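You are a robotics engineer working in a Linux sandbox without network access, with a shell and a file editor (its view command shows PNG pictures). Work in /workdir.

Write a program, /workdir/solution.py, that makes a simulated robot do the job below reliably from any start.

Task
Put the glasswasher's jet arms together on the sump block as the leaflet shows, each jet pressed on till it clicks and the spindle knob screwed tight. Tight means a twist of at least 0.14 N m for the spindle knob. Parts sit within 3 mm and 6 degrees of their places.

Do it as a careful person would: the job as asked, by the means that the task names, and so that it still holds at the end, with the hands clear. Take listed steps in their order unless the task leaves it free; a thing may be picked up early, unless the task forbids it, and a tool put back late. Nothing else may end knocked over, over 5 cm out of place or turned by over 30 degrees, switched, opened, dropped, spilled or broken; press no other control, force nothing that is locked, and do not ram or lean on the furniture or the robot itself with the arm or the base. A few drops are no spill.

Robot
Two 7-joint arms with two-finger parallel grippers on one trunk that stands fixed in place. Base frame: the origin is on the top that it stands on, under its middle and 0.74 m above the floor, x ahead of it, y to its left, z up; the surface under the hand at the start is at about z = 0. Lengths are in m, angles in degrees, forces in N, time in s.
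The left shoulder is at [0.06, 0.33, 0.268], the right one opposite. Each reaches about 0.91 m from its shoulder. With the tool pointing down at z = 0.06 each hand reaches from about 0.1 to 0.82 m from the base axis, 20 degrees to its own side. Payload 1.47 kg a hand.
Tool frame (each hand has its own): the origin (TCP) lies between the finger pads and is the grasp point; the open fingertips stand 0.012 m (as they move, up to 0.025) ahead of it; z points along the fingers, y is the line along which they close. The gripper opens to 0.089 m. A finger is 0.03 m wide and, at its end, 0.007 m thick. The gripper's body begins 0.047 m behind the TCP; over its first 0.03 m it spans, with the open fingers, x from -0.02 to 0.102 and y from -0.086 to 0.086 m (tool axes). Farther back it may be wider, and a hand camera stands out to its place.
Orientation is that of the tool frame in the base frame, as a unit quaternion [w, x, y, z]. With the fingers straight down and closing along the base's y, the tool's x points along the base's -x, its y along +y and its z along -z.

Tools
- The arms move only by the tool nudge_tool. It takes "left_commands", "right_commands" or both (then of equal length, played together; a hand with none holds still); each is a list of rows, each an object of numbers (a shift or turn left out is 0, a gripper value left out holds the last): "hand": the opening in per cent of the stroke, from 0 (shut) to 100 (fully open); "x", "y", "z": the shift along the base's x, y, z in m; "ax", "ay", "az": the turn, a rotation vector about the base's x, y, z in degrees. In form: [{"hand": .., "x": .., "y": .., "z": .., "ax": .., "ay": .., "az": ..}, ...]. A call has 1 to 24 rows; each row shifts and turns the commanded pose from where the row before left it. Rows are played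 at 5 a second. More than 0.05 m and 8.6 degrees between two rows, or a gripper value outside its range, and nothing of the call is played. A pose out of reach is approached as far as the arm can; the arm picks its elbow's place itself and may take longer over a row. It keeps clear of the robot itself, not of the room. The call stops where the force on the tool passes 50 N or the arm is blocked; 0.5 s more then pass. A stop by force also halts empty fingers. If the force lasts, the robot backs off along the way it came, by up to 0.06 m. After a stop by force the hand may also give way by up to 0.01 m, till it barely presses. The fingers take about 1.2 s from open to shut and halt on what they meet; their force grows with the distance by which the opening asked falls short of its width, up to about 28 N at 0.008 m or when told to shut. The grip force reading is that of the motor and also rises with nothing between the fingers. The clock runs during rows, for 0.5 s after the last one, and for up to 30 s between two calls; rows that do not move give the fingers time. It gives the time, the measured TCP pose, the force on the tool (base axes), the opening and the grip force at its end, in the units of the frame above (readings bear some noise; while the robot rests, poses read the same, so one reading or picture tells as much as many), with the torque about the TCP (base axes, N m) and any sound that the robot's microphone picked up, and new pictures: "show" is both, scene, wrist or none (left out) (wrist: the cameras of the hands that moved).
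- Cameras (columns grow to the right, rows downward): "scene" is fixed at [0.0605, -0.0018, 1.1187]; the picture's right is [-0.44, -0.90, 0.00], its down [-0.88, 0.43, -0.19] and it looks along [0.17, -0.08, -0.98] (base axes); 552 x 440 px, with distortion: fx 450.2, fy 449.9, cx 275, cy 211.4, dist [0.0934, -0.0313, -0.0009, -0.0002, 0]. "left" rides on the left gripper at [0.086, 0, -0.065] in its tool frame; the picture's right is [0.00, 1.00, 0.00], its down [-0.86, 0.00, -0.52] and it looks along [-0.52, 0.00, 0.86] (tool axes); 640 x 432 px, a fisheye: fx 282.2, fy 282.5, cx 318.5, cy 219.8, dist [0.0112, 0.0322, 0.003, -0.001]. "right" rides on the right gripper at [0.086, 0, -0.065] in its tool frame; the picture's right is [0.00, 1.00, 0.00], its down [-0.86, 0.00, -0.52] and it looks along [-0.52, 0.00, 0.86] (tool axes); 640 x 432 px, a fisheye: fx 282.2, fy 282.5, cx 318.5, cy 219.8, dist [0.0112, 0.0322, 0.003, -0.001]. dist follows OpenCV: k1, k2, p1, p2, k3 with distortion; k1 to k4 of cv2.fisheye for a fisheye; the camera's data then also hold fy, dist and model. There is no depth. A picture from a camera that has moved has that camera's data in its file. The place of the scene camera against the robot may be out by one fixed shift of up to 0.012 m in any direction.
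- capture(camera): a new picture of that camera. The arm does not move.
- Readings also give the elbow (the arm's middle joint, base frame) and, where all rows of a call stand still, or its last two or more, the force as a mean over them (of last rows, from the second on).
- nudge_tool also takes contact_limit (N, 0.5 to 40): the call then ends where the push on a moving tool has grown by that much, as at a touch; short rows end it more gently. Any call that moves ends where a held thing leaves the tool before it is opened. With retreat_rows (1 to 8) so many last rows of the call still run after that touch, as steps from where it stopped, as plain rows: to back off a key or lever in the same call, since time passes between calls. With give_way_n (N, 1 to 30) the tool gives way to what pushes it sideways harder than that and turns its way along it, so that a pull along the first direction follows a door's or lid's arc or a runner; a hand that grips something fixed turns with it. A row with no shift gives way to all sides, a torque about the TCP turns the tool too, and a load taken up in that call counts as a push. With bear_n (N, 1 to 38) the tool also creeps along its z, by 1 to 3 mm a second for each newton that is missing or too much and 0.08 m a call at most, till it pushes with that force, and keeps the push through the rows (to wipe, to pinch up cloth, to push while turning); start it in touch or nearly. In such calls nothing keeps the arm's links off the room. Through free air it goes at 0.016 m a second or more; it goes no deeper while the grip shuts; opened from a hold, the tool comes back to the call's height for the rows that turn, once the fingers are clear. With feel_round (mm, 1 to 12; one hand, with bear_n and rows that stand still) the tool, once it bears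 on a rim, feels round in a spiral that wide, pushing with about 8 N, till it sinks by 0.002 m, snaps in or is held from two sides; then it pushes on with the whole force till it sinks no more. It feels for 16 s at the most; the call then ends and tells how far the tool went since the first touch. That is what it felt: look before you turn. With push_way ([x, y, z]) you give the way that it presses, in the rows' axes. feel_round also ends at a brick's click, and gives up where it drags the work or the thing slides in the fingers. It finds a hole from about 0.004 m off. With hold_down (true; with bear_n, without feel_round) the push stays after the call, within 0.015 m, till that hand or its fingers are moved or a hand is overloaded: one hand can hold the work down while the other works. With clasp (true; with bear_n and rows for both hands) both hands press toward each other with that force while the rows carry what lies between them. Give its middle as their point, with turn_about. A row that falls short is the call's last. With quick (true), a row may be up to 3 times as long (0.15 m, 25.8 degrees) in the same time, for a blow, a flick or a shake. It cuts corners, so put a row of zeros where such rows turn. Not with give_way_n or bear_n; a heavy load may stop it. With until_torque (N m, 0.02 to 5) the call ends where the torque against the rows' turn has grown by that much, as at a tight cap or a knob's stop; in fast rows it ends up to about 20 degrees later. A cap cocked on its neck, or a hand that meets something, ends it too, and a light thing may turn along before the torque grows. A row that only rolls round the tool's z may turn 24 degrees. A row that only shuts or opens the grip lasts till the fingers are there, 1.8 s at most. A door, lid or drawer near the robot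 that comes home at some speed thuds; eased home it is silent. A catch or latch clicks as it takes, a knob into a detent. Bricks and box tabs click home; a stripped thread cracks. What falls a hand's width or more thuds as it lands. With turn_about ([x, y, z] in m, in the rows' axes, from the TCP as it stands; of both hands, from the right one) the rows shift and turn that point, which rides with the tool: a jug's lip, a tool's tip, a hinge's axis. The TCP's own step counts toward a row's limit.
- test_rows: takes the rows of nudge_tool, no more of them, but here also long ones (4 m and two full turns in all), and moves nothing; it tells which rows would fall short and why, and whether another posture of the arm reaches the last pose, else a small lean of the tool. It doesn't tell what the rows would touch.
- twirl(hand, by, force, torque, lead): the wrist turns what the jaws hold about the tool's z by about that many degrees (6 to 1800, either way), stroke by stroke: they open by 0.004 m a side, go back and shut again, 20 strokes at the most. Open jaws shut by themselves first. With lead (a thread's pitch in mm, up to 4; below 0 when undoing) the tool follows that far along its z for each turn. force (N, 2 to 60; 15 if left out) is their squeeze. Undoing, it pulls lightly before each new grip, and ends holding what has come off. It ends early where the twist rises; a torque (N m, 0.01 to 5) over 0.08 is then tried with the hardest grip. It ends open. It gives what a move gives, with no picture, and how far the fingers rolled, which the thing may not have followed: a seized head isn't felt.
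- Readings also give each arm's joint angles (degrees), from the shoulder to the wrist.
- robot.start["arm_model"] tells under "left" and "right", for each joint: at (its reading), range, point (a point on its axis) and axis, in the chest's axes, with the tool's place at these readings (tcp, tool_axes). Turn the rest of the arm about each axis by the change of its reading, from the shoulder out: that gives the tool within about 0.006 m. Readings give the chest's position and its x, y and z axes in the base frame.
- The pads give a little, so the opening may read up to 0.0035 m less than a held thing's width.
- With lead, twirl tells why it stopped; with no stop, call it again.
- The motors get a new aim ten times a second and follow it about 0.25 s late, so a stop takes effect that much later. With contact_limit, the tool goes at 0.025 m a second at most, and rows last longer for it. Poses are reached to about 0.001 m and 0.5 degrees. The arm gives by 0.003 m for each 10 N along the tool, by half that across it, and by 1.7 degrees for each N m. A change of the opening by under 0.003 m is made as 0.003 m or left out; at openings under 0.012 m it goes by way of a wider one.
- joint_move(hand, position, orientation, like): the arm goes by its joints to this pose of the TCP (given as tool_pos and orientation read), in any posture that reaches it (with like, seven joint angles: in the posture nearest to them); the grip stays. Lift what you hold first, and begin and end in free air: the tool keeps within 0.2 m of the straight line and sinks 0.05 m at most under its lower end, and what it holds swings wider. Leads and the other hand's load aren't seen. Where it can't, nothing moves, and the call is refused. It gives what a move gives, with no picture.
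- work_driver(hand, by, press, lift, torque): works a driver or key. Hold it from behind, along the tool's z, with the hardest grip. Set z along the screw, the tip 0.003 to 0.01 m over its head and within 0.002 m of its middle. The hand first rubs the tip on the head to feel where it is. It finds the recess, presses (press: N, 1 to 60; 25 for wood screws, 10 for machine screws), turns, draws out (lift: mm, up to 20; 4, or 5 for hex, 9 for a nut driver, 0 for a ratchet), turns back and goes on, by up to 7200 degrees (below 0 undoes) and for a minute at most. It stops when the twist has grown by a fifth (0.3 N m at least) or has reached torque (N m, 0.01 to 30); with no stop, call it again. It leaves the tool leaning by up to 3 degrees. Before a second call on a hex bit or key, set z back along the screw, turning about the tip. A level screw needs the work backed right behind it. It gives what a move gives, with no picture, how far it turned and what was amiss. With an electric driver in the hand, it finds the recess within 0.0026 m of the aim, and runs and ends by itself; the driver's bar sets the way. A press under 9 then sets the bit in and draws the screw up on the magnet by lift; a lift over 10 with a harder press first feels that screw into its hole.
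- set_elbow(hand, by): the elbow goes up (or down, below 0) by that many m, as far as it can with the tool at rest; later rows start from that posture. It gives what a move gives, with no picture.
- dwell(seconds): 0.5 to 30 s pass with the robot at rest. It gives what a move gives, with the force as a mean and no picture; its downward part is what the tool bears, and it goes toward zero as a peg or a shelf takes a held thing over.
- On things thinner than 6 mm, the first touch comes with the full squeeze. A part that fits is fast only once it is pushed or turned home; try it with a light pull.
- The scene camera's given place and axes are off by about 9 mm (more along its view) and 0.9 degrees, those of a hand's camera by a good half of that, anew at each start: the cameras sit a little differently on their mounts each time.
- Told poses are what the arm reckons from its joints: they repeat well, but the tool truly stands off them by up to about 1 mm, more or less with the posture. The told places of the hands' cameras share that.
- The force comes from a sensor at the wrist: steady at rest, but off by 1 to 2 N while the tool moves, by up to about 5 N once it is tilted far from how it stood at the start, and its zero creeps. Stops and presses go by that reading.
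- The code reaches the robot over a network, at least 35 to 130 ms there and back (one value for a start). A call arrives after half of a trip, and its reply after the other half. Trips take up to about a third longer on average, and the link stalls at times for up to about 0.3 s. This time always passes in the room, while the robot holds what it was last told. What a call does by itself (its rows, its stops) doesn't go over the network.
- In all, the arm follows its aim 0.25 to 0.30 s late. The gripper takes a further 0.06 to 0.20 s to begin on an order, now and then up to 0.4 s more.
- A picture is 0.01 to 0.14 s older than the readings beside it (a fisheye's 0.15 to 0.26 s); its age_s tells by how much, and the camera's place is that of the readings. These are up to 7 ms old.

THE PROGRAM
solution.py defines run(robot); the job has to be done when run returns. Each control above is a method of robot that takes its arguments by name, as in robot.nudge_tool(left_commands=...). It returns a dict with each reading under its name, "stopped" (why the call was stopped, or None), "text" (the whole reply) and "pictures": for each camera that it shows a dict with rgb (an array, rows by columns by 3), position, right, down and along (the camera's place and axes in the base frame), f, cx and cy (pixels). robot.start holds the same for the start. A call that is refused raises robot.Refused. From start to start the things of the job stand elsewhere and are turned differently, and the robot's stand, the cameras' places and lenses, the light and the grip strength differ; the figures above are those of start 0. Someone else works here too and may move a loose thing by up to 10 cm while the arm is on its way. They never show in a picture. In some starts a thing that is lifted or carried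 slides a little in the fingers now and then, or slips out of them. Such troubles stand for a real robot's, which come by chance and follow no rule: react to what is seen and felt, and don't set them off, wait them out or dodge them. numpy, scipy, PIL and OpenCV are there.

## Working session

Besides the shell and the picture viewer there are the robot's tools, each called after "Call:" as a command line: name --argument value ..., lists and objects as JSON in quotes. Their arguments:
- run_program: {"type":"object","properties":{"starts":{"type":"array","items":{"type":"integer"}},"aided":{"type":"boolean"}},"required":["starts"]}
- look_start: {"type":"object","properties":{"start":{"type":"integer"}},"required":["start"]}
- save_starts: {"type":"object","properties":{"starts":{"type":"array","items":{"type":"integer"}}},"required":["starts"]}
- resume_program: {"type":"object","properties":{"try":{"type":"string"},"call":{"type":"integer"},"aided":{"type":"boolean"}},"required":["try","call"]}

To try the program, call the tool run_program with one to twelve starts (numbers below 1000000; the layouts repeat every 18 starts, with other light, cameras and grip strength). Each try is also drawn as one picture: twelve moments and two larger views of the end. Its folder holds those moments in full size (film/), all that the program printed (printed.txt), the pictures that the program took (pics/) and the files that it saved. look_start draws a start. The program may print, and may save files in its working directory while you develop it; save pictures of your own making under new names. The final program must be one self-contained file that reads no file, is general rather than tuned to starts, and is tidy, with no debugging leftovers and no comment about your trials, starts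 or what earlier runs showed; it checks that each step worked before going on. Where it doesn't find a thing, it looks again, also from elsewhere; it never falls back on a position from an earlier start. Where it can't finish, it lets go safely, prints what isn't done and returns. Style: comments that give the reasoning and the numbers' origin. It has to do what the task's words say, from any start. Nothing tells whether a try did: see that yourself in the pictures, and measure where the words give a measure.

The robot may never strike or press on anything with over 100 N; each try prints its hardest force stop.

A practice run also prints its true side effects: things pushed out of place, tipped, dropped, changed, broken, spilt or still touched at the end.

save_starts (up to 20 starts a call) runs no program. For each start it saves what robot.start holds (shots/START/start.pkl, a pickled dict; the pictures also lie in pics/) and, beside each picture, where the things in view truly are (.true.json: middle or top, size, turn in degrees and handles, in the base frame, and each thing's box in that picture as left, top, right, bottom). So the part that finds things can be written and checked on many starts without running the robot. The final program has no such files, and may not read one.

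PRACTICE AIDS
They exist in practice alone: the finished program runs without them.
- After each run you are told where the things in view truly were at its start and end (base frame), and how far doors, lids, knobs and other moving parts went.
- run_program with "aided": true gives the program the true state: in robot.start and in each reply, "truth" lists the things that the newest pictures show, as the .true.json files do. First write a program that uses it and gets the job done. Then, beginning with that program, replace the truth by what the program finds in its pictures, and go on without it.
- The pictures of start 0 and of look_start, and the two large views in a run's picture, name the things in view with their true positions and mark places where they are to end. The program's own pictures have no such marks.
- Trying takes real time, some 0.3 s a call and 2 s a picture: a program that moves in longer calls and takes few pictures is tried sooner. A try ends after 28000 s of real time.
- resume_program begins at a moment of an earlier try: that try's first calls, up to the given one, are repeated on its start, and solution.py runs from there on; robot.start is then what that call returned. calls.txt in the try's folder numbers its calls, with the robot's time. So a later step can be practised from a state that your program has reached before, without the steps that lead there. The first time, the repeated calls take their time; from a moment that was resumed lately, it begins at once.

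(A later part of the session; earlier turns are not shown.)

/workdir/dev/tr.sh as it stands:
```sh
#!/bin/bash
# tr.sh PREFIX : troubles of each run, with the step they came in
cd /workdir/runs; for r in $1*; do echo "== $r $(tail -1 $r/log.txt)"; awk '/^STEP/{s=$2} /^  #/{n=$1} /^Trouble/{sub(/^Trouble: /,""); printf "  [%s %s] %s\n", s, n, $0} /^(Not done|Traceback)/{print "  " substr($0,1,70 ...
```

Call:
run_program --starts '[93,95,98,99,101,102,100,103,105,106]' --aided true

```text
start 93: the program ran to its end; ended at 907 s after 642 calls; force stops 0; side effects: none; picture: runs/032_start93/film.png
truly, at the start (base frame, m): filter middle [0.273, -0.347, 0.025], turned 36.0 degrees; overflow pipe middle [0.426, -0.184, 0.026], turned 178.0 degrees; slip ring middle [0.289, 0.123, 0.005], turned 45.0 degrees; slip ring middle [0.259, 0.248, 0.005], turned -16.0 degrees; wash arm middle [0.47, 0.264, 0.014], turned -115.0 degrees; spacer middle [0.396, -0.359, 0.011], turned 140.0 degrees; rinse arm middle [0.351, 0.246, 0.011], turned -91.0 degrees; blue jet middle [0.378, 0.048, 0.009], turned -155.0 degrees; blue jet middle [0.128, -0.006, 0.009], turned -165.0 degrees; blue jet middle [0.165, -0.138, 0.009], turned -117.0 degrees; blue jet middle [0.218, -0.249, 0.009], turned -29.0 degrees; blue jet middle [0.106, 0.14, 0.009], turned 26.0 degrees; blue jet middle [0.219, -0.009, 0.009], turned 75.0 degrees; red jet middle [0.122, -0.064, 0.009], turned -109.0 degrees; red jet middle [0.343, -0.415, 0.009], turned 112.0 degrees; spindle knob middle [0.291, -0.532, 0.008], turned -66.0 degrees
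truly, at the end (base frame, m): filter middle [0.326, -0.236, 0.033], turned -14.0 degrees; overflow pipe middle [0.325, -0.1, 0.034], turned 101.0 degrees; slip ring middle [0.325, -0.168, 0.136], turned -77.0 degrees; wash arm middle [0.325, -0.168, 0.089], turned 90.0 degrees; spacer middle [0.324, -0.168, 0.106], turned -179.0 degrees; rinse arm middle [0.325, -0.168, 0.128], turned 0.0 degrees; blue jet middle [0.325, -0.216, 0.104], turned -114.0 degrees; blue jet middle [0.325, -0.252, 0.104], turned -155.0 degrees; blue jet middle [0.326, -0.084, 0.104], turned 111.0 degrees; blue jet middle [0.326, -0.048, 0.104], turned -179.0 degrees; blue jet middle [0.324, -0.288, 0.104], turned 126.0 degrees; blue jet middle [0.326, -0.12, 0.104], turned 103.0 degrees; red jet middle [0.225, -0.167, 0.14], turned 171.0 degrees; red jet middle [0.425, -0.168, 0.14], turned 131.0 degrees; spindle knob middle [0.325, -0.168, 0.149], turned 5.0 degrees

start 95: the program ran to its end; ended at 853 s after 726 calls; force stops 0; side effects: none; picture: runs/032_start95/film.png
truly, at the start (base frame, m): filter middle [0.175, -0.205, 0.025], turned -1.0 degrees; overflow pipe middle [0.339, -0.383, 0.026], turned -179.0 degrees; slip ring middle [0.297, 0.041, 0.005], turned -166.0 degrees; slip ring middle [0.108, 0.117, 0.005], turned -111.0 degrees; wash arm middle [0.399, 0.268, 0.014], turned -91.0 degrees; spacer middle [0.426, -0.265, 0.011], turned -7.0 degrees; rinse arm middle [0.307, 0.306, 0.011], turned -73.0 degrees; blue jet middle [0.147, -0.026, 0.009], turned 56.0 degrees; blue jet middle [0.49, 0.27, 0.009], turned -147.0 degrees; blue jet middle [0.234, -0.146, 0.009], turned 88.0 degrees; blue jet middle [0.423, -0.098, 0.009], turned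 2.0 degrees; blue jet middle [0.2, -0.087, 0.009], turned -116.0 degrees; blue jet middle [0.359, 0.073, 0.009], turned 170.0 degrees; red jet middle [0.49, -0.454, 0.009], turned -46.0 degrees; red jet middle [0.121, -0.165, 0.009], turned -107.0 degrees; spindle knob middle [0.194, -0.404, 0.008], turned -95.0 degrees
truly, at the end (base frame, m): filter middle [0.325, -0.236, 0.033], turned 3.0 degrees; overflow pipe middle [0.325, -0.1, 0.034], turned 135.0 degrees; slip ring middle [0.108, 0.117, 0.005], turned -111.0 degrees; wash arm middle [0.325, -0.168, 0.089], turned -94.0 degrees; spacer middle [0.325, -0.167, 0.106], turned 13.0 degrees; rinse arm middle [0.325, -0.168, 0.128], turned 1.0 degrees; blue jet middle [0.328, -0.12, 0.104], turned 69.0 degrees; blue jet middle [0.331, -0.084, 0.104], turned 132.0 degrees; blue jet middle [0.334, -0.048, 0.104], turned 164.0 degrees; blue jet middle [0.321, -0.216, 0.104], turned 59.0 degrees; blue jet middle [0.316, -0.287, 0.104], turned -89.0 degrees; blue jet middle [0.319, -0.252, 0.104], turned -155.0 degrees; red jet middle [0.425, -0.166, 0.14], turned -25.0 degrees; red jet middle [0.128, -0.368, 0.008], turned -2.0 degrees; spindle knob middle [0.194, -0.404, 0.008], turned -95.0 degrees

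start 98: the program ran to its end; ended at 1141 s after 870 calls; force stops 0; side effects: none; picture: runs/032_start98/film.png
truly, at the start (base frame, m): filter middle [0.39, -0.383, 0.025], turned 60.0 degrees; overflow pipe middle [0.304, -0.361, 0.026], turned -154.0 degrees; slip ring middle [0.259, 0.234, 0.005], turned 123.0 degrees; slip ring middle [0.355, 0.115, 0.005], turned 8.0 degrees; wash arm middle [0.559, 0.322, 0.014], turned 28.0 degrees; spacer middle [0.117, -0.407, 0.011], turned 76.0 degrees; rinse arm middle [0.352, 0.289, 0.011], turned -90.0 degrees; blue jet middle [0.182, -0.321, 0.009], turned -144.0 degrees; blue jet middle [0.183, -0.133, 0.009], turned 40.0 degrees; blue jet middle [0.041, -0.079, 0.009], turned -115.0 degrees; blue jet middle [0.427, -0.118, 0.009], turned -81.0 degrees; blue jet middle [0.284, 0.345, 0.009], turned 106.0 degrees; blue jet middle [0.344, -0.007, 0.009], turned -152.0 degrees; red jet middle [0.289, -0.413, 0.009], turned 94.0 degrees; red jet middle [0.318, -0.317, 0.009], turned 24.0 degrees; spindle knob middle [0.286, -0.488, 0.008], turned 26.0 degrees
truly, at the end (base frame, m): filter middle [0.326, -0.236, 0.033], turned 130.0 degrees; overflow pipe middle [0.325, -0.1, 0.034], turned 156.0 degrees; slip ring middle [0.325, -0.168, 0.136], turned 56.0 degrees; wash arm middle [0.325, -0.168, 0.089], turned -90.0 degrees; spacer middle [0.325, -0.168, 0.106], turned 112.0 degrees; rinse arm middle [0.325, -0.168, 0.128], turned 0.0 degrees; blue jet middle [0.326, -0.252, 0.104], turned 166.0 degrees; blue jet middle [0.324, -0.084, 0.104], turned -69.0 degrees; blue jet middle [0.326, -0.288, 0.104], turned -146.0 degrees; blue jet middle [0.325, -0.216, 0.104], turned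 -42.0 degrees; blue jet middle [0.324, -0.048, 0.104], turned 18.0 degrees; blue jet middle [0.325, -0.12, 0.104], turned -112.0 degrees; red jet middle [0.225, -0.167, 0.14], turned 113.0 degrees; red jet middle [0.425, -0.169, 0.14], turned -53.0 degrees; spindle knob middle [0.325, -0.168, 0.149], turned 91.0 degrees

start 99: the program ran to its end; ended at 903 s after 681 calls; force stops 0; side effects: none; picture: runs/032_start99/film.png
truly, at the start (base frame, m): filter middle [0.115, -0.121, 0.025], turned -20.0 degrees; overflow pipe middle [0.45, -0.294, 0.026], turned -34.0 degrees; slip ring middle [0.236, 0.33, 0.005], turned 90.0 degrees; slip ring middle [0.579, 0.12, 0.005], turned 122.0 degrees; wash arm middle [0.405, 0.267, 0.014], turned -90.0 degrees; spacer middle [0.349, -0.463, 0.011], turned 75.0 degrees; rinse arm middle [0.328, 0.246, 0.011], turned -79.0 degrees; blue jet middle [0.46, -0.129, 0.009], turned 2.0 degrees; blue jet middle [0.471, -0.18, 0.009], turned 110.0 degrees; blue jet middle [0.229, 0.091, 0.009], turned -160.0 degrees; blue jet middle [0.461, 0.326, 0.009], turned 19.0 degrees; blue jet middle [0.296, 0.01, 0.009], turned 63.0 degrees; blue jet middle [0.202, -0.145, 0.009], turned -146.0 degrees; red jet middle [0.187, -0.425, 0.009], turned 179.0 degrees; red jet middle [0.279, -0.333, 0.009], turned 157.0 degrees; spindle knob middle [0.285, -0.409, 0.008], turned -100.0 degrees
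truly, at the end (base frame, m): filter middle [0.326, -0.235, 0.033], turned -151.0 degrees; overflow pipe middle [0.326, -0.1, 0.034], turned -104.0 degrees; slip ring middle [0.325, -0.168, 0.136], turned 8.0 degrees; wash arm middle [0.325, -0.168, 0.089], turned -90.0 degrees; spacer middle [0.325, -0.168, 0.106], turned 138.0 degrees; rinse arm middle [0.325, -0.168, 0.128], turned 0.0 degrees; blue jet middle [0.325, -0.12, 0.104], turned 62.0 degrees; blue jet middle [0.325, -0.288, 0.104], turned 152.0 degrees; blue jet middle [0.325, -0.252, 0.104], turned -142.0 degrees; blue jet middle [0.325, -0.084, 0.104], turned -69.0 degrees; blue jet middle [0.325, -0.216, 0.104], turned 64.0 degrees; blue jet middle [0.325, -0.048, 0.104], turned -166.0 degrees; red jet middle [0.225, -0.167, 0.14], turned -142.0 degrees; red jet middle [0.425, -0.169, 0.14], turned -113.0 degrees; spindle knob middle [0.325, -0.167, 0.149], turned -50.0 degrees

start 101: the program ran to its end; ended at 1317 s after 953 calls; force stops 0; side effects: none; picture: runs/032_start101/film.png
truly, at the start (base frame, m): filter middle [0.33, -0.358, 0.025], turned -146.0 degrees; overflow pipe middle [0.204, -0.067, 0.026], turned 55.0 degrees; slip ring middle [0.279, 0.08, 0.005], turned 136.0 degrees; slip ring middle [0.46, 0.351, 0.005], turned -114.0 degrees; wash arm middle [0.394, 0.273, 0.014], turned -89.0 degrees; spacer middle [0.154, -0.388, 0.011], turned 96.0 degrees; rinse arm middle [0.335, 0.257, 0.011], turned -90.0 degrees; blue jet middle [0.383, 0.007, 0.009], turned 0.0 degrees; blue jet middle [0.523, 0.147, 0.009], turned -172.0 degrees; blue jet middle [0.237, -0.317, 0.009], turned -1.0 degrees; blue jet middle [0.169, 0.302, 0.009], turned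 -99.0 degrees; blue jet middle [0.167, -0.223, 0.009], turned 48.0 degrees; blue jet middle [0.182, 0.218, 0.009], turned 64.0 degrees; red jet middle [0.275, -0.569, 0.009], turned -152.0 degrees; red jet middle [0.346, -0.429, 0.009], turned 0.0 degrees; spindle knob middle [0.291, -0.479, 0.008], turned 47.0 degrees
truly, at the end (base frame, m): filter middle [0.325, -0.236, 0.033], turned -77.0 degrees; overflow pipe middle [0.326, -0.1, 0.034], turned -65.0 degrees; slip ring middle [0.325, -0.167, 0.136], turned -120.0 degrees; wash arm middle [0.325, -0.168, 0.089], turned -90.0 degrees; spacer middle [0.325, -0.168, 0.106], turned 179.0 degrees; rinse arm middle [0.324, -0.168, 0.128], turned 0.0 degrees; blue jet middle [0.325, -0.216, 0.104], turned 23.0 degrees; blue jet middle [0.325, -0.252, 0.104], turned 116.0 degrees; blue jet middle [0.325, -0.12, 0.104], turned -77.0 degrees; blue jet middle [0.325, -0.048, 0.104], turned 11.0 degrees; blue jet middle [0.325, -0.288, 0.104], turned -81.0 degrees; blue jet middle [0.325, -0.084, 0.104], turned 172.0 degrees; red jet middle [0.424, -0.168, 0.14], turned -101.0 degrees; red jet middle [0.224, -0.168, 0.14], turned 8.0 degrees; spindle knob middle [0.325, -0.167, 0.149], turned 113.0 degrees

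start 102: the program ran to its end; ended at 1030 s after 757 calls; force stops 0; side effects: none; picture: runs/032_start102/film.png
truly, at the start (base frame, m): filter middle [0.378, -0.339, 0.025], turned -173.0 degrees; overflow pipe middle [0.23, -0.439, 0.026], turned -180.0 degrees; slip ring middle [0.163, 0.138, 0.005], turned 97.0 degrees; slip ring middle [0.244, 0.124, 0.005], turned -125.0 degrees; wash arm middle [0.397, 0.236, 0.014], turned -87.0 degrees; spacer middle [0.433, -0.45, 0.011], turned -131.0 degrees; rinse arm middle [0.32, 0.302, 0.011], turned -84.0 degrees; blue jet middle [0.205, -0.112, 0.009], turned -106.0 degrees; blue jet middle [0.149, -0.026, 0.009], turned 178.0 degrees; blue jet middle [0.408, -0.014, 0.009], turned 162.0 degrees; blue jet middle [0.209, 0.027, 0.009], turned 19.0 degrees; blue jet middle [0.459, 0.384, 0.009], turned 113.0 degrees; blue jet middle [0.437, -0.205, 0.009], turned 0.0 degrees; red jet middle [0.157, -0.135, 0.009], turned -60.0 degrees; red jet middle [0.236, -0.172, 0.009], turned -47.0 degrees; spindle knob middle [0.156, -0.277, 0.008], turned 70.0 degrees
truly, at the end (base frame, m): filter middle [0.325, -0.236, 0.033], turned 175.0 degrees; overflow pipe middle [0.325, -0.099, 0.034], turned -100.0 degrees; slip ring middle [0.325, -0.167, 0.136], turned 25.0 degrees; wash arm middle [0.325, -0.168, 0.089], turned -90.0 degrees; spacer middle [0.325, -0.168, 0.106], turned -74.0 degrees; rinse arm middle [0.324, -0.168, 0.128], turned -1.0 degrees; blue jet middle [0.324, -0.048, 0.104], turned -124.0 degrees; blue jet middle [0.326, -0.288, 0.104], turned -161.0 degrees; blue jet middle [0.325, -0.12, 0.104], turned -150.0 degrees; blue jet middle [0.326, -0.252, 0.104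], turned 37.0 degrees; blue jet middle [0.325, -0.084, 0.104], turned 13.0 degrees; blue jet middle [0.326, -0.216, 0.104], turned 121.0 degrees; red jet middle [0.224, -0.166, 0.14], turned -168.0 degrees; red jet middle [0.424, -0.169, 0.14], turned -4.0 degrees; spindle knob middle [0.325, -0.167, 0.149], turned 64.0 degrees

start 100: the program ran to its end; ended at 1251 s after 862 calls; force stops 0; side effects: none; picture: runs/032_start100/film.png
truly, at the start (base frame, m): filter middle [0.246, -0.439, 0.025], turned -92.0 degrees; overflow pipe middle [0.387, -0.375, 0.026], turned -2.0 degrees; slip ring middle [0.132, 0.019, 0.005], turned -93.0 degrees; slip ring middle [0.11, 0.222, 0.005], turned 21.0 degrees; wash arm middle [0.414, 0.336, 0.014], turned -86.0 degrees; spacer middle [0.18, -0.561, 0.011], turned -82.0 degrees; rinse arm middle [0.226, 0.294, 0.011], turned -92.0 degrees; blue jet middle [0.32, 0.031, 0.009], turned 112.0 degrees; blue jet middle [0.346, 0.155, 0.009], turned -26.0 degrees; blue jet middle [0.327, -0.242, 0.009], turned -24.0 degrees; blue jet middle [0.22, 0.021, 0.009], turned 86.0 degrees; blue jet middle [0.061, -0.167, 0.009], turned 66.0 degrees; blue jet middle [0.352, -0.062, 0.009], turned 5.0 degrees; red jet middle [0.115, -0.125, 0.009], turned -140.0 degrees; red jet middle [0.233, -0.516, 0.009], turned 107.0 degrees; spindle knob middle [0.169, -0.444, 0.008], turned 127.0 degrees
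truly, at the end (base frame, m): filter middle [0.226, -0.236, 0.033], turned -102.0 degrees; overflow pipe middle [0.226, -0.1, 0.034], turned -51.0 degrees; slip ring middle [0.225, -0.168, 0.136], turned 39.0 degrees; wash arm middle [0.225, -0.168, 0.089], turned -89.0 degrees; spacer middle [0.225, -0.168, 0.106], turned 18.0 degrees; rinse arm middle [0.225, -0.168, 0.128], turned 180.0 degrees; blue jet middle [0.227, -0.252, 0.104], turned -137.0 degrees; blue jet middle [0.224, -0.12, 0.104], turned -68.0 degrees; blue jet middle [0.223, -0.048, 0.104], turned 37.0 degrees; blue jet middle [0.224, -0.084, 0.104], turned -62.0 degrees; blue jet middle [0.228, -0.288, 0.104], turned 49.0 degrees; blue jet middle [0.227, -0.216, 0.104], turned 35.0 degrees; red jet middle [0.325, -0.168, 0.14], turned 54.0 degrees; red jet middle [0.125, -0.167, 0.14], turned 157.0 degrees; spindle knob middle [0.225, -0.168, 0.149], turned -137.0 degrees

start 103: the program ran to its end; ended at 921 s after 686 calls; force stops 0; side effects: none; picture: runs/032_start103/film.png
truly, at the start (base frame, m): filter middle [0.376, -0.566, 0.025], turned -16.0 degrees; overflow pipe middle [0.381, -0.645, 0.026], turned -24.0 degrees; slip ring middle [0.179, -0.122, 0.005], turned -157.0 degrees; slip ring middle [0.245, -0.091, 0.005], turned 36.0 degrees; wash arm middle [0.473, 0.183, 0.014], turned 73.0 degrees; spacer middle [0.307, -0.623, 0.011], turned -100.0 degrees; rinse arm middle [0.243, 0.081, 0.011], turned 82.0 degrees; blue jet middle [0.304, -0.038, 0.009], turned 171.0 degrees; blue jet middle [0.346, -0.134, 0.009], turned 53.0 degrees; blue jet middle [0.397, -0.327, 0.009], turned -149.0 degrees; blue jet middle [0.154, -0.296, 0.009],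 turned 111.0 degrees; blue jet middle [0.368, 0.137, 0.009], turned 161.0 degrees; blue jet middle [0.326, 0.042, 0.009], turned 134.0 degrees; red jet middle [0.247, -0.166, 0.009], turned 141.0 degrees; red jet middle [0.2, -0.479, 0.009], turned -100.0 degrees; spindle knob middle [0.103, -0.455, 0.008], turned -95.0 degrees
truly, at the end (base frame, m): filter middle [0.275, -0.386, 0.033], turned 84.0 degrees; overflow pipe middle [0.276, -0.25, 0.034], turned -44.0 degrees; slip ring middle [0.275, -0.318, 0.136], turned 141.0 degrees; wash arm middle [0.275, -0.318, 0.089], turned 90.0 degrees; spacer middle [0.275, -0.318, 0.106], turned -44.0 degrees; rinse arm middle [0.274, -0.318, 0.128], turned 0.0 degrees; blue jet middle [0.275, -0.366, 0.104], turned 30.0 degrees; blue jet middle [0.275, -0.402, 0.104], turned -68.0 degrees; blue jet middle [0.275, -0.234, 0.104], turned -57.0 degrees; blue jet middle [0.275, -0.198, 0.104], turned -53.0 degrees; blue jet middle [0.275, -0.438, 0.104], turned 13.0 degrees; blue jet middle [0.275, -0.27, 0.104], turned 174.0 degrees; red jet middle [0.374, -0.317, 0.14], turned 125.0 degrees; spindle knob middle [0.275, -0.317, 0.149], turned 35.0 degrees; sump block middle [0.275, -0.317, 0.078], turned -90.0 degrees

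start 105: the program ran to its end; ended at 588 s after 385 calls; force stops 0; side effects: none; picture: runs/032_start105/film.png
truly, at the start (base frame, m): filter middle [0.131, -0.135, 0.025], turned -115.0 degrees; overflow pipe middle [0.323, -0.37, 0.026], turned -48.0 degrees; slip ring middle [0.306, 0.042, 0.005], turned 174.0 degrees; slip ring middle [0.292, 0.121, 0.005], turned 78.0 degrees; wash arm middle [0.441, 0.308, 0.014], turned -71.0 degrees; spacer middle [0.171, -0.288, 0.011], turned 92.0 degrees; rinse arm middle [0.148, 0.085, 0.011], turned -76.0 degrees; blue jet middle [0.253, 0.192, 0.009], turned -42.0 degrees; blue jet middle [0.247, 0.015, 0.009], turned -69.0 degrees; blue jet middle [0.309, -0.023, 0.009], turned 144.0 degrees; blue jet middle [0.359, 0.058, 0.009], turned 96.0 degrees; blue jet middle [0.411, 0.092, 0.009], turned -23.0 degrees; blue jet middle [0.158, -0.207, 0.009], turned 20.0 degrees; red jet middle [0.373, -0.203, 0.009], turned -102.0 degrees; red jet middle [0.215, -0.344, 0.009], turned 63.0 degrees; spindle knob middle [0.293, -0.532, 0.008], turned -102.0 degrees
truly, at the end (base frame, m): filter middle [0.078, 0.037, 0.024], turned 117.0 degrees; overflow pipe middle [0.276, -0.1, 0.034], turned -105.0 degrees; slip ring middle [0.306, 0.042, 0.005], turned 174.0 degrees; slip ring middle [0.292, 0.121, 0.005], turned 78.0 degrees; wash arm middle [0.441, 0.308, 0.014], turned -71.0 degrees; spacer middle [0.171, -0.288, 0.011], turned 92.0 degrees; rinse arm middle [0.147, 0.085, 0.011], turned -76.0 degrees; blue jet middle [0.253, 0.192, 0.009], turned -42.0 degrees; blue jet middle [0.247, 0.015, 0.009], turned -69.0 degrees; blue jet middle [0.309, -0.023, 0.009], turned 144.0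 degrees; blue jet middle [0.359, 0.058, 0.009], turned 96.0 degrees; blue jet middle [0.411, 0.092, 0.009], turned -23.0 degrees; blue jet middle [0.158, -0.207, 0.009], turned 20.0 degrees; red jet middle [0.373, -0.203, 0.009], turned -102.0 degrees; red jet middle [0.215, -0.344, 0.009], turned 63.0 degrees; spindle knob middle [0.293, -0.532, 0.008], turned -102.0 degrees

start 106: the program ran to its end; ended at 972 s after 711 calls; force stops 0; side effects: none; picture: runs/032_start106/film.png
truly, at the start (base frame, m): filter middle [0.144, -0.171, 0.025], turned 159.0 degrees; overflow pipe middle [0.21, -0.157, 0.026], turned -165.0 degrees; slip ring middle [0.16, -0.014, 0.005], turned -129.0 degrees; slip ring middle [0.286, 0.3, 0.005], turned -109.0 degrees; wash arm middle [0.422, 0.17, 0.014], turned 94.0 degrees; spacer middle [0.33, -0.329, 0.011], turned 150.0 degrees; rinse arm middle [0.105, 0.192, 0.011], turned -31.0 degrees; blue jet middle [0.432, -0.266, 0.009], turned 6.0 degrees; blue jet middle [0.162, 0.057, 0.009], turned 9.0 degrees; blue jet middle [0.456, -0.199, 0.009], turned 166.0 degrees; blue jet middle [0.372, -0.015, 0.009], turned 16.0 degrees; blue jet middle [0.433, -0.066, 0.009], turned -10.0 degrees; blue jet middle [0.156, -0.067, 0.009], turned -5.0 degrees; red jet middle [0.193, -0.443, 0.009], turned -150.0 degrees; red jet middle [0.346, -0.376, 0.009], turned 50.0 degrees; spindle knob middle [0.341, -0.504, 0.008], turned 97.0 degrees
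truly, at the end (base frame, m): filter middle [0.326, -0.235, 0.033], turned 49.0 degrees; overflow pipe middle [0.326, -0.1, 0.034], turned 115.0 degrees; slip ring middle [0.325, -0.167, 0.136], turned -110.0 degrees; wash arm middle [0.326, -0.168, 0.089], turned 90.0 degrees; spacer middle [0.326, -0.168, 0.106], turned -118.0 degrees; rinse arm middle [0.326, -0.168, 0.128], turned 0.0 degrees; blue jet middle [0.325, -0.252, 0.104], turned 103.0 degrees; blue jet middle [0.325, -0.288, 0.104], turned 25.0 degrees; blue jet middle [0.326, -0.084, 0.104], turned -154.0 degrees; blue jet middle [0.326, -0.12, 0.104], turned 103.0 degrees; blue jet middle [0.325, -0.216, 0.104], turned 39.0 degrees; blue jet middle [0.326, -0.048, 0.104], turned -15.0 degrees; red jet middle [0.226, -0.168, 0.14], turned -108.0 degrees; red jet middle [0.426, -0.167, 0.14], turned 79.0 degrees; spindle knob middle [0.325, -0.168, 0.149], turned 163.0 degrees
```

```bash
cd /workdir && dev/tr.sh 032 2>&1 | cut -c1-220 | head -150
```

```text
== 032_start100 cpu 45
  [2 #103] the fingers did not close on the slip ring as they should.
  [4 #225] the blue jet cannot be brought to its seat.
== 032_start101 cpu 52
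  [2 #101] the fingers did not close on the slip ring as they should.
  [11 #556] the rinse arm is no longer between the fingers.
  [12 #641] the red jet has slid in the fingers.
  [15 #798] the spindle knob has slid in the fingers.
== 032_start102 cpu 40
  [1 #71] the filter is not where it was.
== 032_start103 cpu 38
== 032_start105 cpu 70
  [1 #79] the filter is no longer between the fingers.
  [1 #117] no hand can take the part.
  [1 #192] no hand can take the part.
  [1 #268] no hand can take the part.
  [1 #344] no hand can take the part.
  [1 #384] no hand can take the part.
  Not done: fit the filter, fit the slip ring, fit the wash arm, fit the
== 032_start106 cpu 36
  [6 #261] the fingers did not close on the blue jet as they should.
== 032_start93 cpu 29
== 032_start95 cpu 49
  [1 #73] the filter is not where it was.
  [13 #531] the red jet is no longer between the fingers.
  [13 #569] no hand can take the part.
  [13 #608] no hand can take the part.
  [13 #647] no hand can take the part.
  [13 #686] no hand can take the part.
  [13 #725] no hand can take the part.
  Not done: fit the red jet, fit the slip ring, fit the spindle knob, sq
== 032_start98 cpu 47
  [3 #128] the fingers did not close on the blue jet as they should.
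  [3 #227] the wash arm has slid in the fingers.
== 032_start99 cpu 33
```

```bash
cd /workdir && wc -l src/*.py && cat src/a_geometry.py src/b_kit.py src/c_gripper.py
```

```text
   69 src/a_geometry.py
  142 src/b_kit.py
   46 src/c_gripper.py
  219 src/d_view.py
  144 src/e_shapes.py
  280 src/f_find.py
  202 src/g_hand.py
  205 src/h_room.py
  259 src/i_scene.py
  498 src/j_job.py
 2064 total
import copy
import math
from dataclasses import dataclass
from itertools import chain, product

import cv2
import numpy as np
from scipy.optimize import least_squares
from scipy.spatial.transform import Rotation


# ---------------------------------------------------------------------------------- geometry

UP = np.array([0.0, 0.0, 1.0])


def vec(*parts):
    return np.hstack(parts).astype(float)


def unit(v):
    return v / np.maximum(np.linalg.norm(v, axis=-1, keepdims=True), 1e-12)


def turn(axis, degrees):
    return Rotation.from_euler(axis, degrees, degrees=True).as_matrix()


def wrap(degrees, period=360.0):
    return (degrees + period / 2) % period - period / 2


def heading(degrees):
    return vec(math.cos(math.radians(degrees)), math.sin(math.radians(degrees)), 0)


def bearing(v):
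    return math.degrees(math.atan2(v[1], v[0]))


def apart(a, b):
    """Distance between two places as seen from above."""
    return math.hypot(a[0] - b[0], a[1] - b[1])


def pointing_down(yaw, lean=0.0):
    """Tool axes with the fingers down and the hand camera looking toward `yaw`.

    A lean swings the fingertips toward `yaw`, about the line along which they close.
    """
    return turn("z", yaw) @ turn("y", -lean) @ np.diag([-1.0, 1.0, -1.0])


def yaw_of(rot):
    return bearing(rot[:, 1]) - 90.0


def lean_of(rot):
    return math.degrees(math.atan2(-rot[2, 0], -rot[2, 2]))


class Trouble(Exception):
    """A step went wrong in a way that its caller has to deal with."""


class HeldUp(Trouble):
    """The robot would not or could not make a move."""


# ----------------------------------------------------------------------------------- the kit
# Sizes were measured in calibrated hand-camera pictures. A part's place is the middle of its foot.

@dataclass(frozen=True)
class Round:
    """A turned part."""
    name: str
    count: int
    colour: str
    profile: tuple      # (radius, height) in mm, from the foot up
    bore: float         # radius of the hole in its top
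    grip: float         # height of the fingertips over its foot when it is held
    tilts: tuple = (90,)    # how else it can come to rest after a fall

    @property
    def radius(self):
        return max(radius for radius, _ in self.profile) / 1000

    @property
    def height(self):
        return self.profile[-1][1] / 1000


@dataclass(frozen=True)
class JetArm:
    """A tapered bar with a round hub, nipples on top and a coloured cap on each end."""
    name: str
    count: int
    colour: str
    radius: float       # of the hub
    height: float
    reach: float        # from the hub's middle to the cap
    half_widths: tuple  # at the hub and at the cap
    nipples: tuple      # their distances from the hub's middle, on either side
    nipple_radius: float
    play: float         # the degrees by which it can rock on the spindle
    grip: float
    bore: float = 0.0065

    def width_at(self, x):
        return 2 * np.interp(x, (self.radius, self.reach), self.half_widths)


PIPE = Round("overflow pipe", 1, "black", ((11.9, 0.7), (11.9, 51.7)), 0.0088, 0.033)
FILTER = Round("filter", 1, "yellow", ((22.4, 0.7), (22.4, 38), (24.8, 38), (24.8, 49.5)), 0.0195, 0.032,
               (86, 180))
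RING = Round("slip ring", 2, "white", ((17, 0.3), (17, 8.6)), 0.0065, 0.001)
SPACER = Round("spacer", 1, "green", ((12.9, 0.3), (12.9, 21.5)), 0.0064, 0.004)
KNOB = Round("spindle knob", 1, "black", ((7.7, 0.2), (7.7, 5.2), (14.3, 5.2), (14.3, 14.8)), 0.0042,
             0.002, (90, 180))
BLUE_JET = Round("blue jet", 6, "blue", ((8.85, 0.4), (8.85, 11.6), (4, 17.1)), 0.0014, 0.002,
                 (90, 133, 180))
RED_JET = Round("red jet", 2, "red", ((7.75, 0.3), (7.75, 10.5), (4, 17.1)), 0.0014, 0.002,
                (90, 122, 180))
WASH_ARM = JetArm("wash arm", 1, "blue", 0.0219, 0.0198, 0.134, (0.0175, 0.0131),
                  (0.048, 0.084, 0.120), 0.0039, 3.8, 0.003)
RINSE_ARM = JetArm("rinse arm", 1, "red", 0.0159, 0.0138, 0.113, (0.0116, 0.0081),
                   (0.100,), 0.0029, 7.3, 0.002)
ROUND_KINDS = (FILTER, BLUE_JET, RED_JET, SPACER, RING, PIPE, KNOB)

NIPPLE_HEIGHT = 0.0061
CAP_LENGTH = 0.007

# The sump block: its origin is on the bench under the spindle, its x points to the filter's well.
BLOCK_HALF = (0.105, 0.055)
BLOCK_TOP = 0.031
WELL_FLOOR = 0.008
WELLS = {PIPE: (-0.068, 0.0127), FILTER: (0.068, 0.0235)}     # place along x, radius
BOSS_TOP = 0.066
SPINDLE_TOP = 0.156
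THREAD_START = 0.1485   # the knob's foot drops this far before it has to be turned
SPINDLE = Round("spindle", 1, "grey", ((6, 0), (6, 156)), 0, 0)
SPINDLE_PROFILE = ((21.4, 31), (19.1, 66), (5.9, 66), (5.9, 139), (4, 139), (4, 154), (3, 156))

# The leaflet leans back from its front foot.
LEAFLET_WIDTH, LEAFLET_DEPTH, LEAFLET_HEIGHT = 0.42, 0.193, 0.265


@dataclass(eq=False)
class Thing:
    """Something at a known place, with its axes in the base frame."""
    kind: object
    pos: np.ndarray
    rot: np.ndarray

    @property
    def yaw(self):
        """The way its x points; for a part that has fallen over, the way its top points."""
        return yaw_of(self.rot)

    @property
    def tilt(self):
        return math.degrees(math.acos(np.clip(self.rot[2, 2], -1, 1)))

    @property
    def middle(self):
        return self.carry(self.kind.height / 2 * UP)

    @property
    def fallen(self):
        return self.tilt > 45

    def carry(self, points):
        """From its own frame into the base frame."""
        return self.pos + points @ self.rot.T

    def local(self, points):
        return (points - self.pos) @ self.rot

    def seen_from(self, pos, rot):
        """The same thing in the frame that has this place and these axes."""
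        return Thing(self.kind, (self.pos - pos) @ rot, rot.T @ self.rot)

    def bounds(self):
        """The corners of the box round it, in its own frame."""
        kind = self.kind
        if isinstance(kind, Round):
            corner = vec(kind.radius, kind.radius, kind.height)
        elif isinstance(kind, JetArm):
            corner = vec(kind.reach + CAP_LENGTH, kind.half_widths[0], kind.height)
        else:
            corner = vec(BLOCK_HALF, BLOCK_TOP)
        return corner * (-1, -1, 0), corner


def standing(kind, pos, yaw=0.0):
    return Thing(kind, np.array(pos, float), turn("z", yaw))


def resting(kind, pos, yaw, tilt):
    """A part at rest on the bench with its foot over `pos`, so far tilted toward `yaw`."""
    sine, cosine = math.sin(math.radians(tilt)), math.cos(math.radians(tilt))
    foot = max(radius * sine - z * cosine for radius, z in kind.profile) / 1000 if tilt else 0
    return Thing(kind, vec(pos[:2], foot), turn("z", yaw) @ turn("y", tilt))


def settled(part):
    """How a part comes to rest when it is let go just over the bench."""
    tilts = (0, *part.kind.tilts) if isinstance(part.kind, Round) else (0,)
    return resting(part.kind, part.pos, part.yaw, min(tilts, key=lambda tilt: abs(tilt - part.tilt)))


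# ----------------------------------------------------------------------------------- gripper

STROKE = 0.089


def tip_lead(width):
    """How far the fingertips stand ahead of the TCP.

    Each finger swings on a 55 mm link, which gives the data sheet's 12 mm open and 25 mm at most.
    """
    return math.sqrt(0.055 ** 2 - (width / 2 - 0.009) ** 2) - 0.0297


def gripper_boxes(width):
    """The hand as boxes in the tool frame, each reaching from its front face z back to the wrist.

    Rows are x from, x to, y from, y to, z; sizes as one hand's camera shows the other hand.
    """
    half, tip = width / 2, tip_lead(width)
    finger = [(-0.0165, 0.0165, half, half + 0.007, tip),
              (-0.0165, 0.0165, half, half + 0.014, tip - 0.011),
              (-0.016, 0.016, half, half + 0.028, tip - 0.036),
              (-0.012, 0.012, half, half + 0.042, tip - 0.050),
              (-0.012, 0.012, half, min(half + 0.054, 0.089), tip - 0.060)]
    mirrored = [(x0, x1, -y1, -y0, z) for x0, x1, y0, y1, z in finger]
    body = [(-0.028, 0.028, -0.056, 0.056, -0.046),
            (-0.039, 0.039, -0.056, 0.056, -0.085),
            (0.0, 0.108, -0.017, 0.017, -0.060),       # the camera on its stalk
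            (-0.059, 0.0, -0.022, 0.022, -0.078),      # the small box opposite the camera
            (-0.048, 0.048, -0.048, 0.048, -0.15)]     # the wrist
    return np.array(finger + mirrored + body)


def finger_outline(width):
    """Straight stretches of the fingers' outline against the bench, in the tool frame."""
    stretches = [((-10.0, 0.04, -1.69), (11.0, 0.04, -1.69), 12),       # pad's front edge
                 ((-14.17, 0.04, -5.0), (-14.17, 0.04, -26.0), 12),     # pad's far edge
                 ((16.34, 6.86, -3.0), (16.34, 6.86, -13.0), 8),        # finger's near edge
                 ((16.21, 3.8, -2.85), (16.21, 5.8, -2.85), 3)]         # fingertip
    if width < 0.06:
        stretches.append(((8.31, 13.81, -15.0), (8.31, 13.81, -28.0), 8))  # rib on its back
    tip = vec(0, width / 2, tip_lead(width))
    return join(*(line((tip + np.array(a) / 1000) * side, (tip + np.array(b) / 1000) * side, count)
                  for a, b, count in stretches for side in (vec(1, 1, 1), vec(1, -1, 1))))
```

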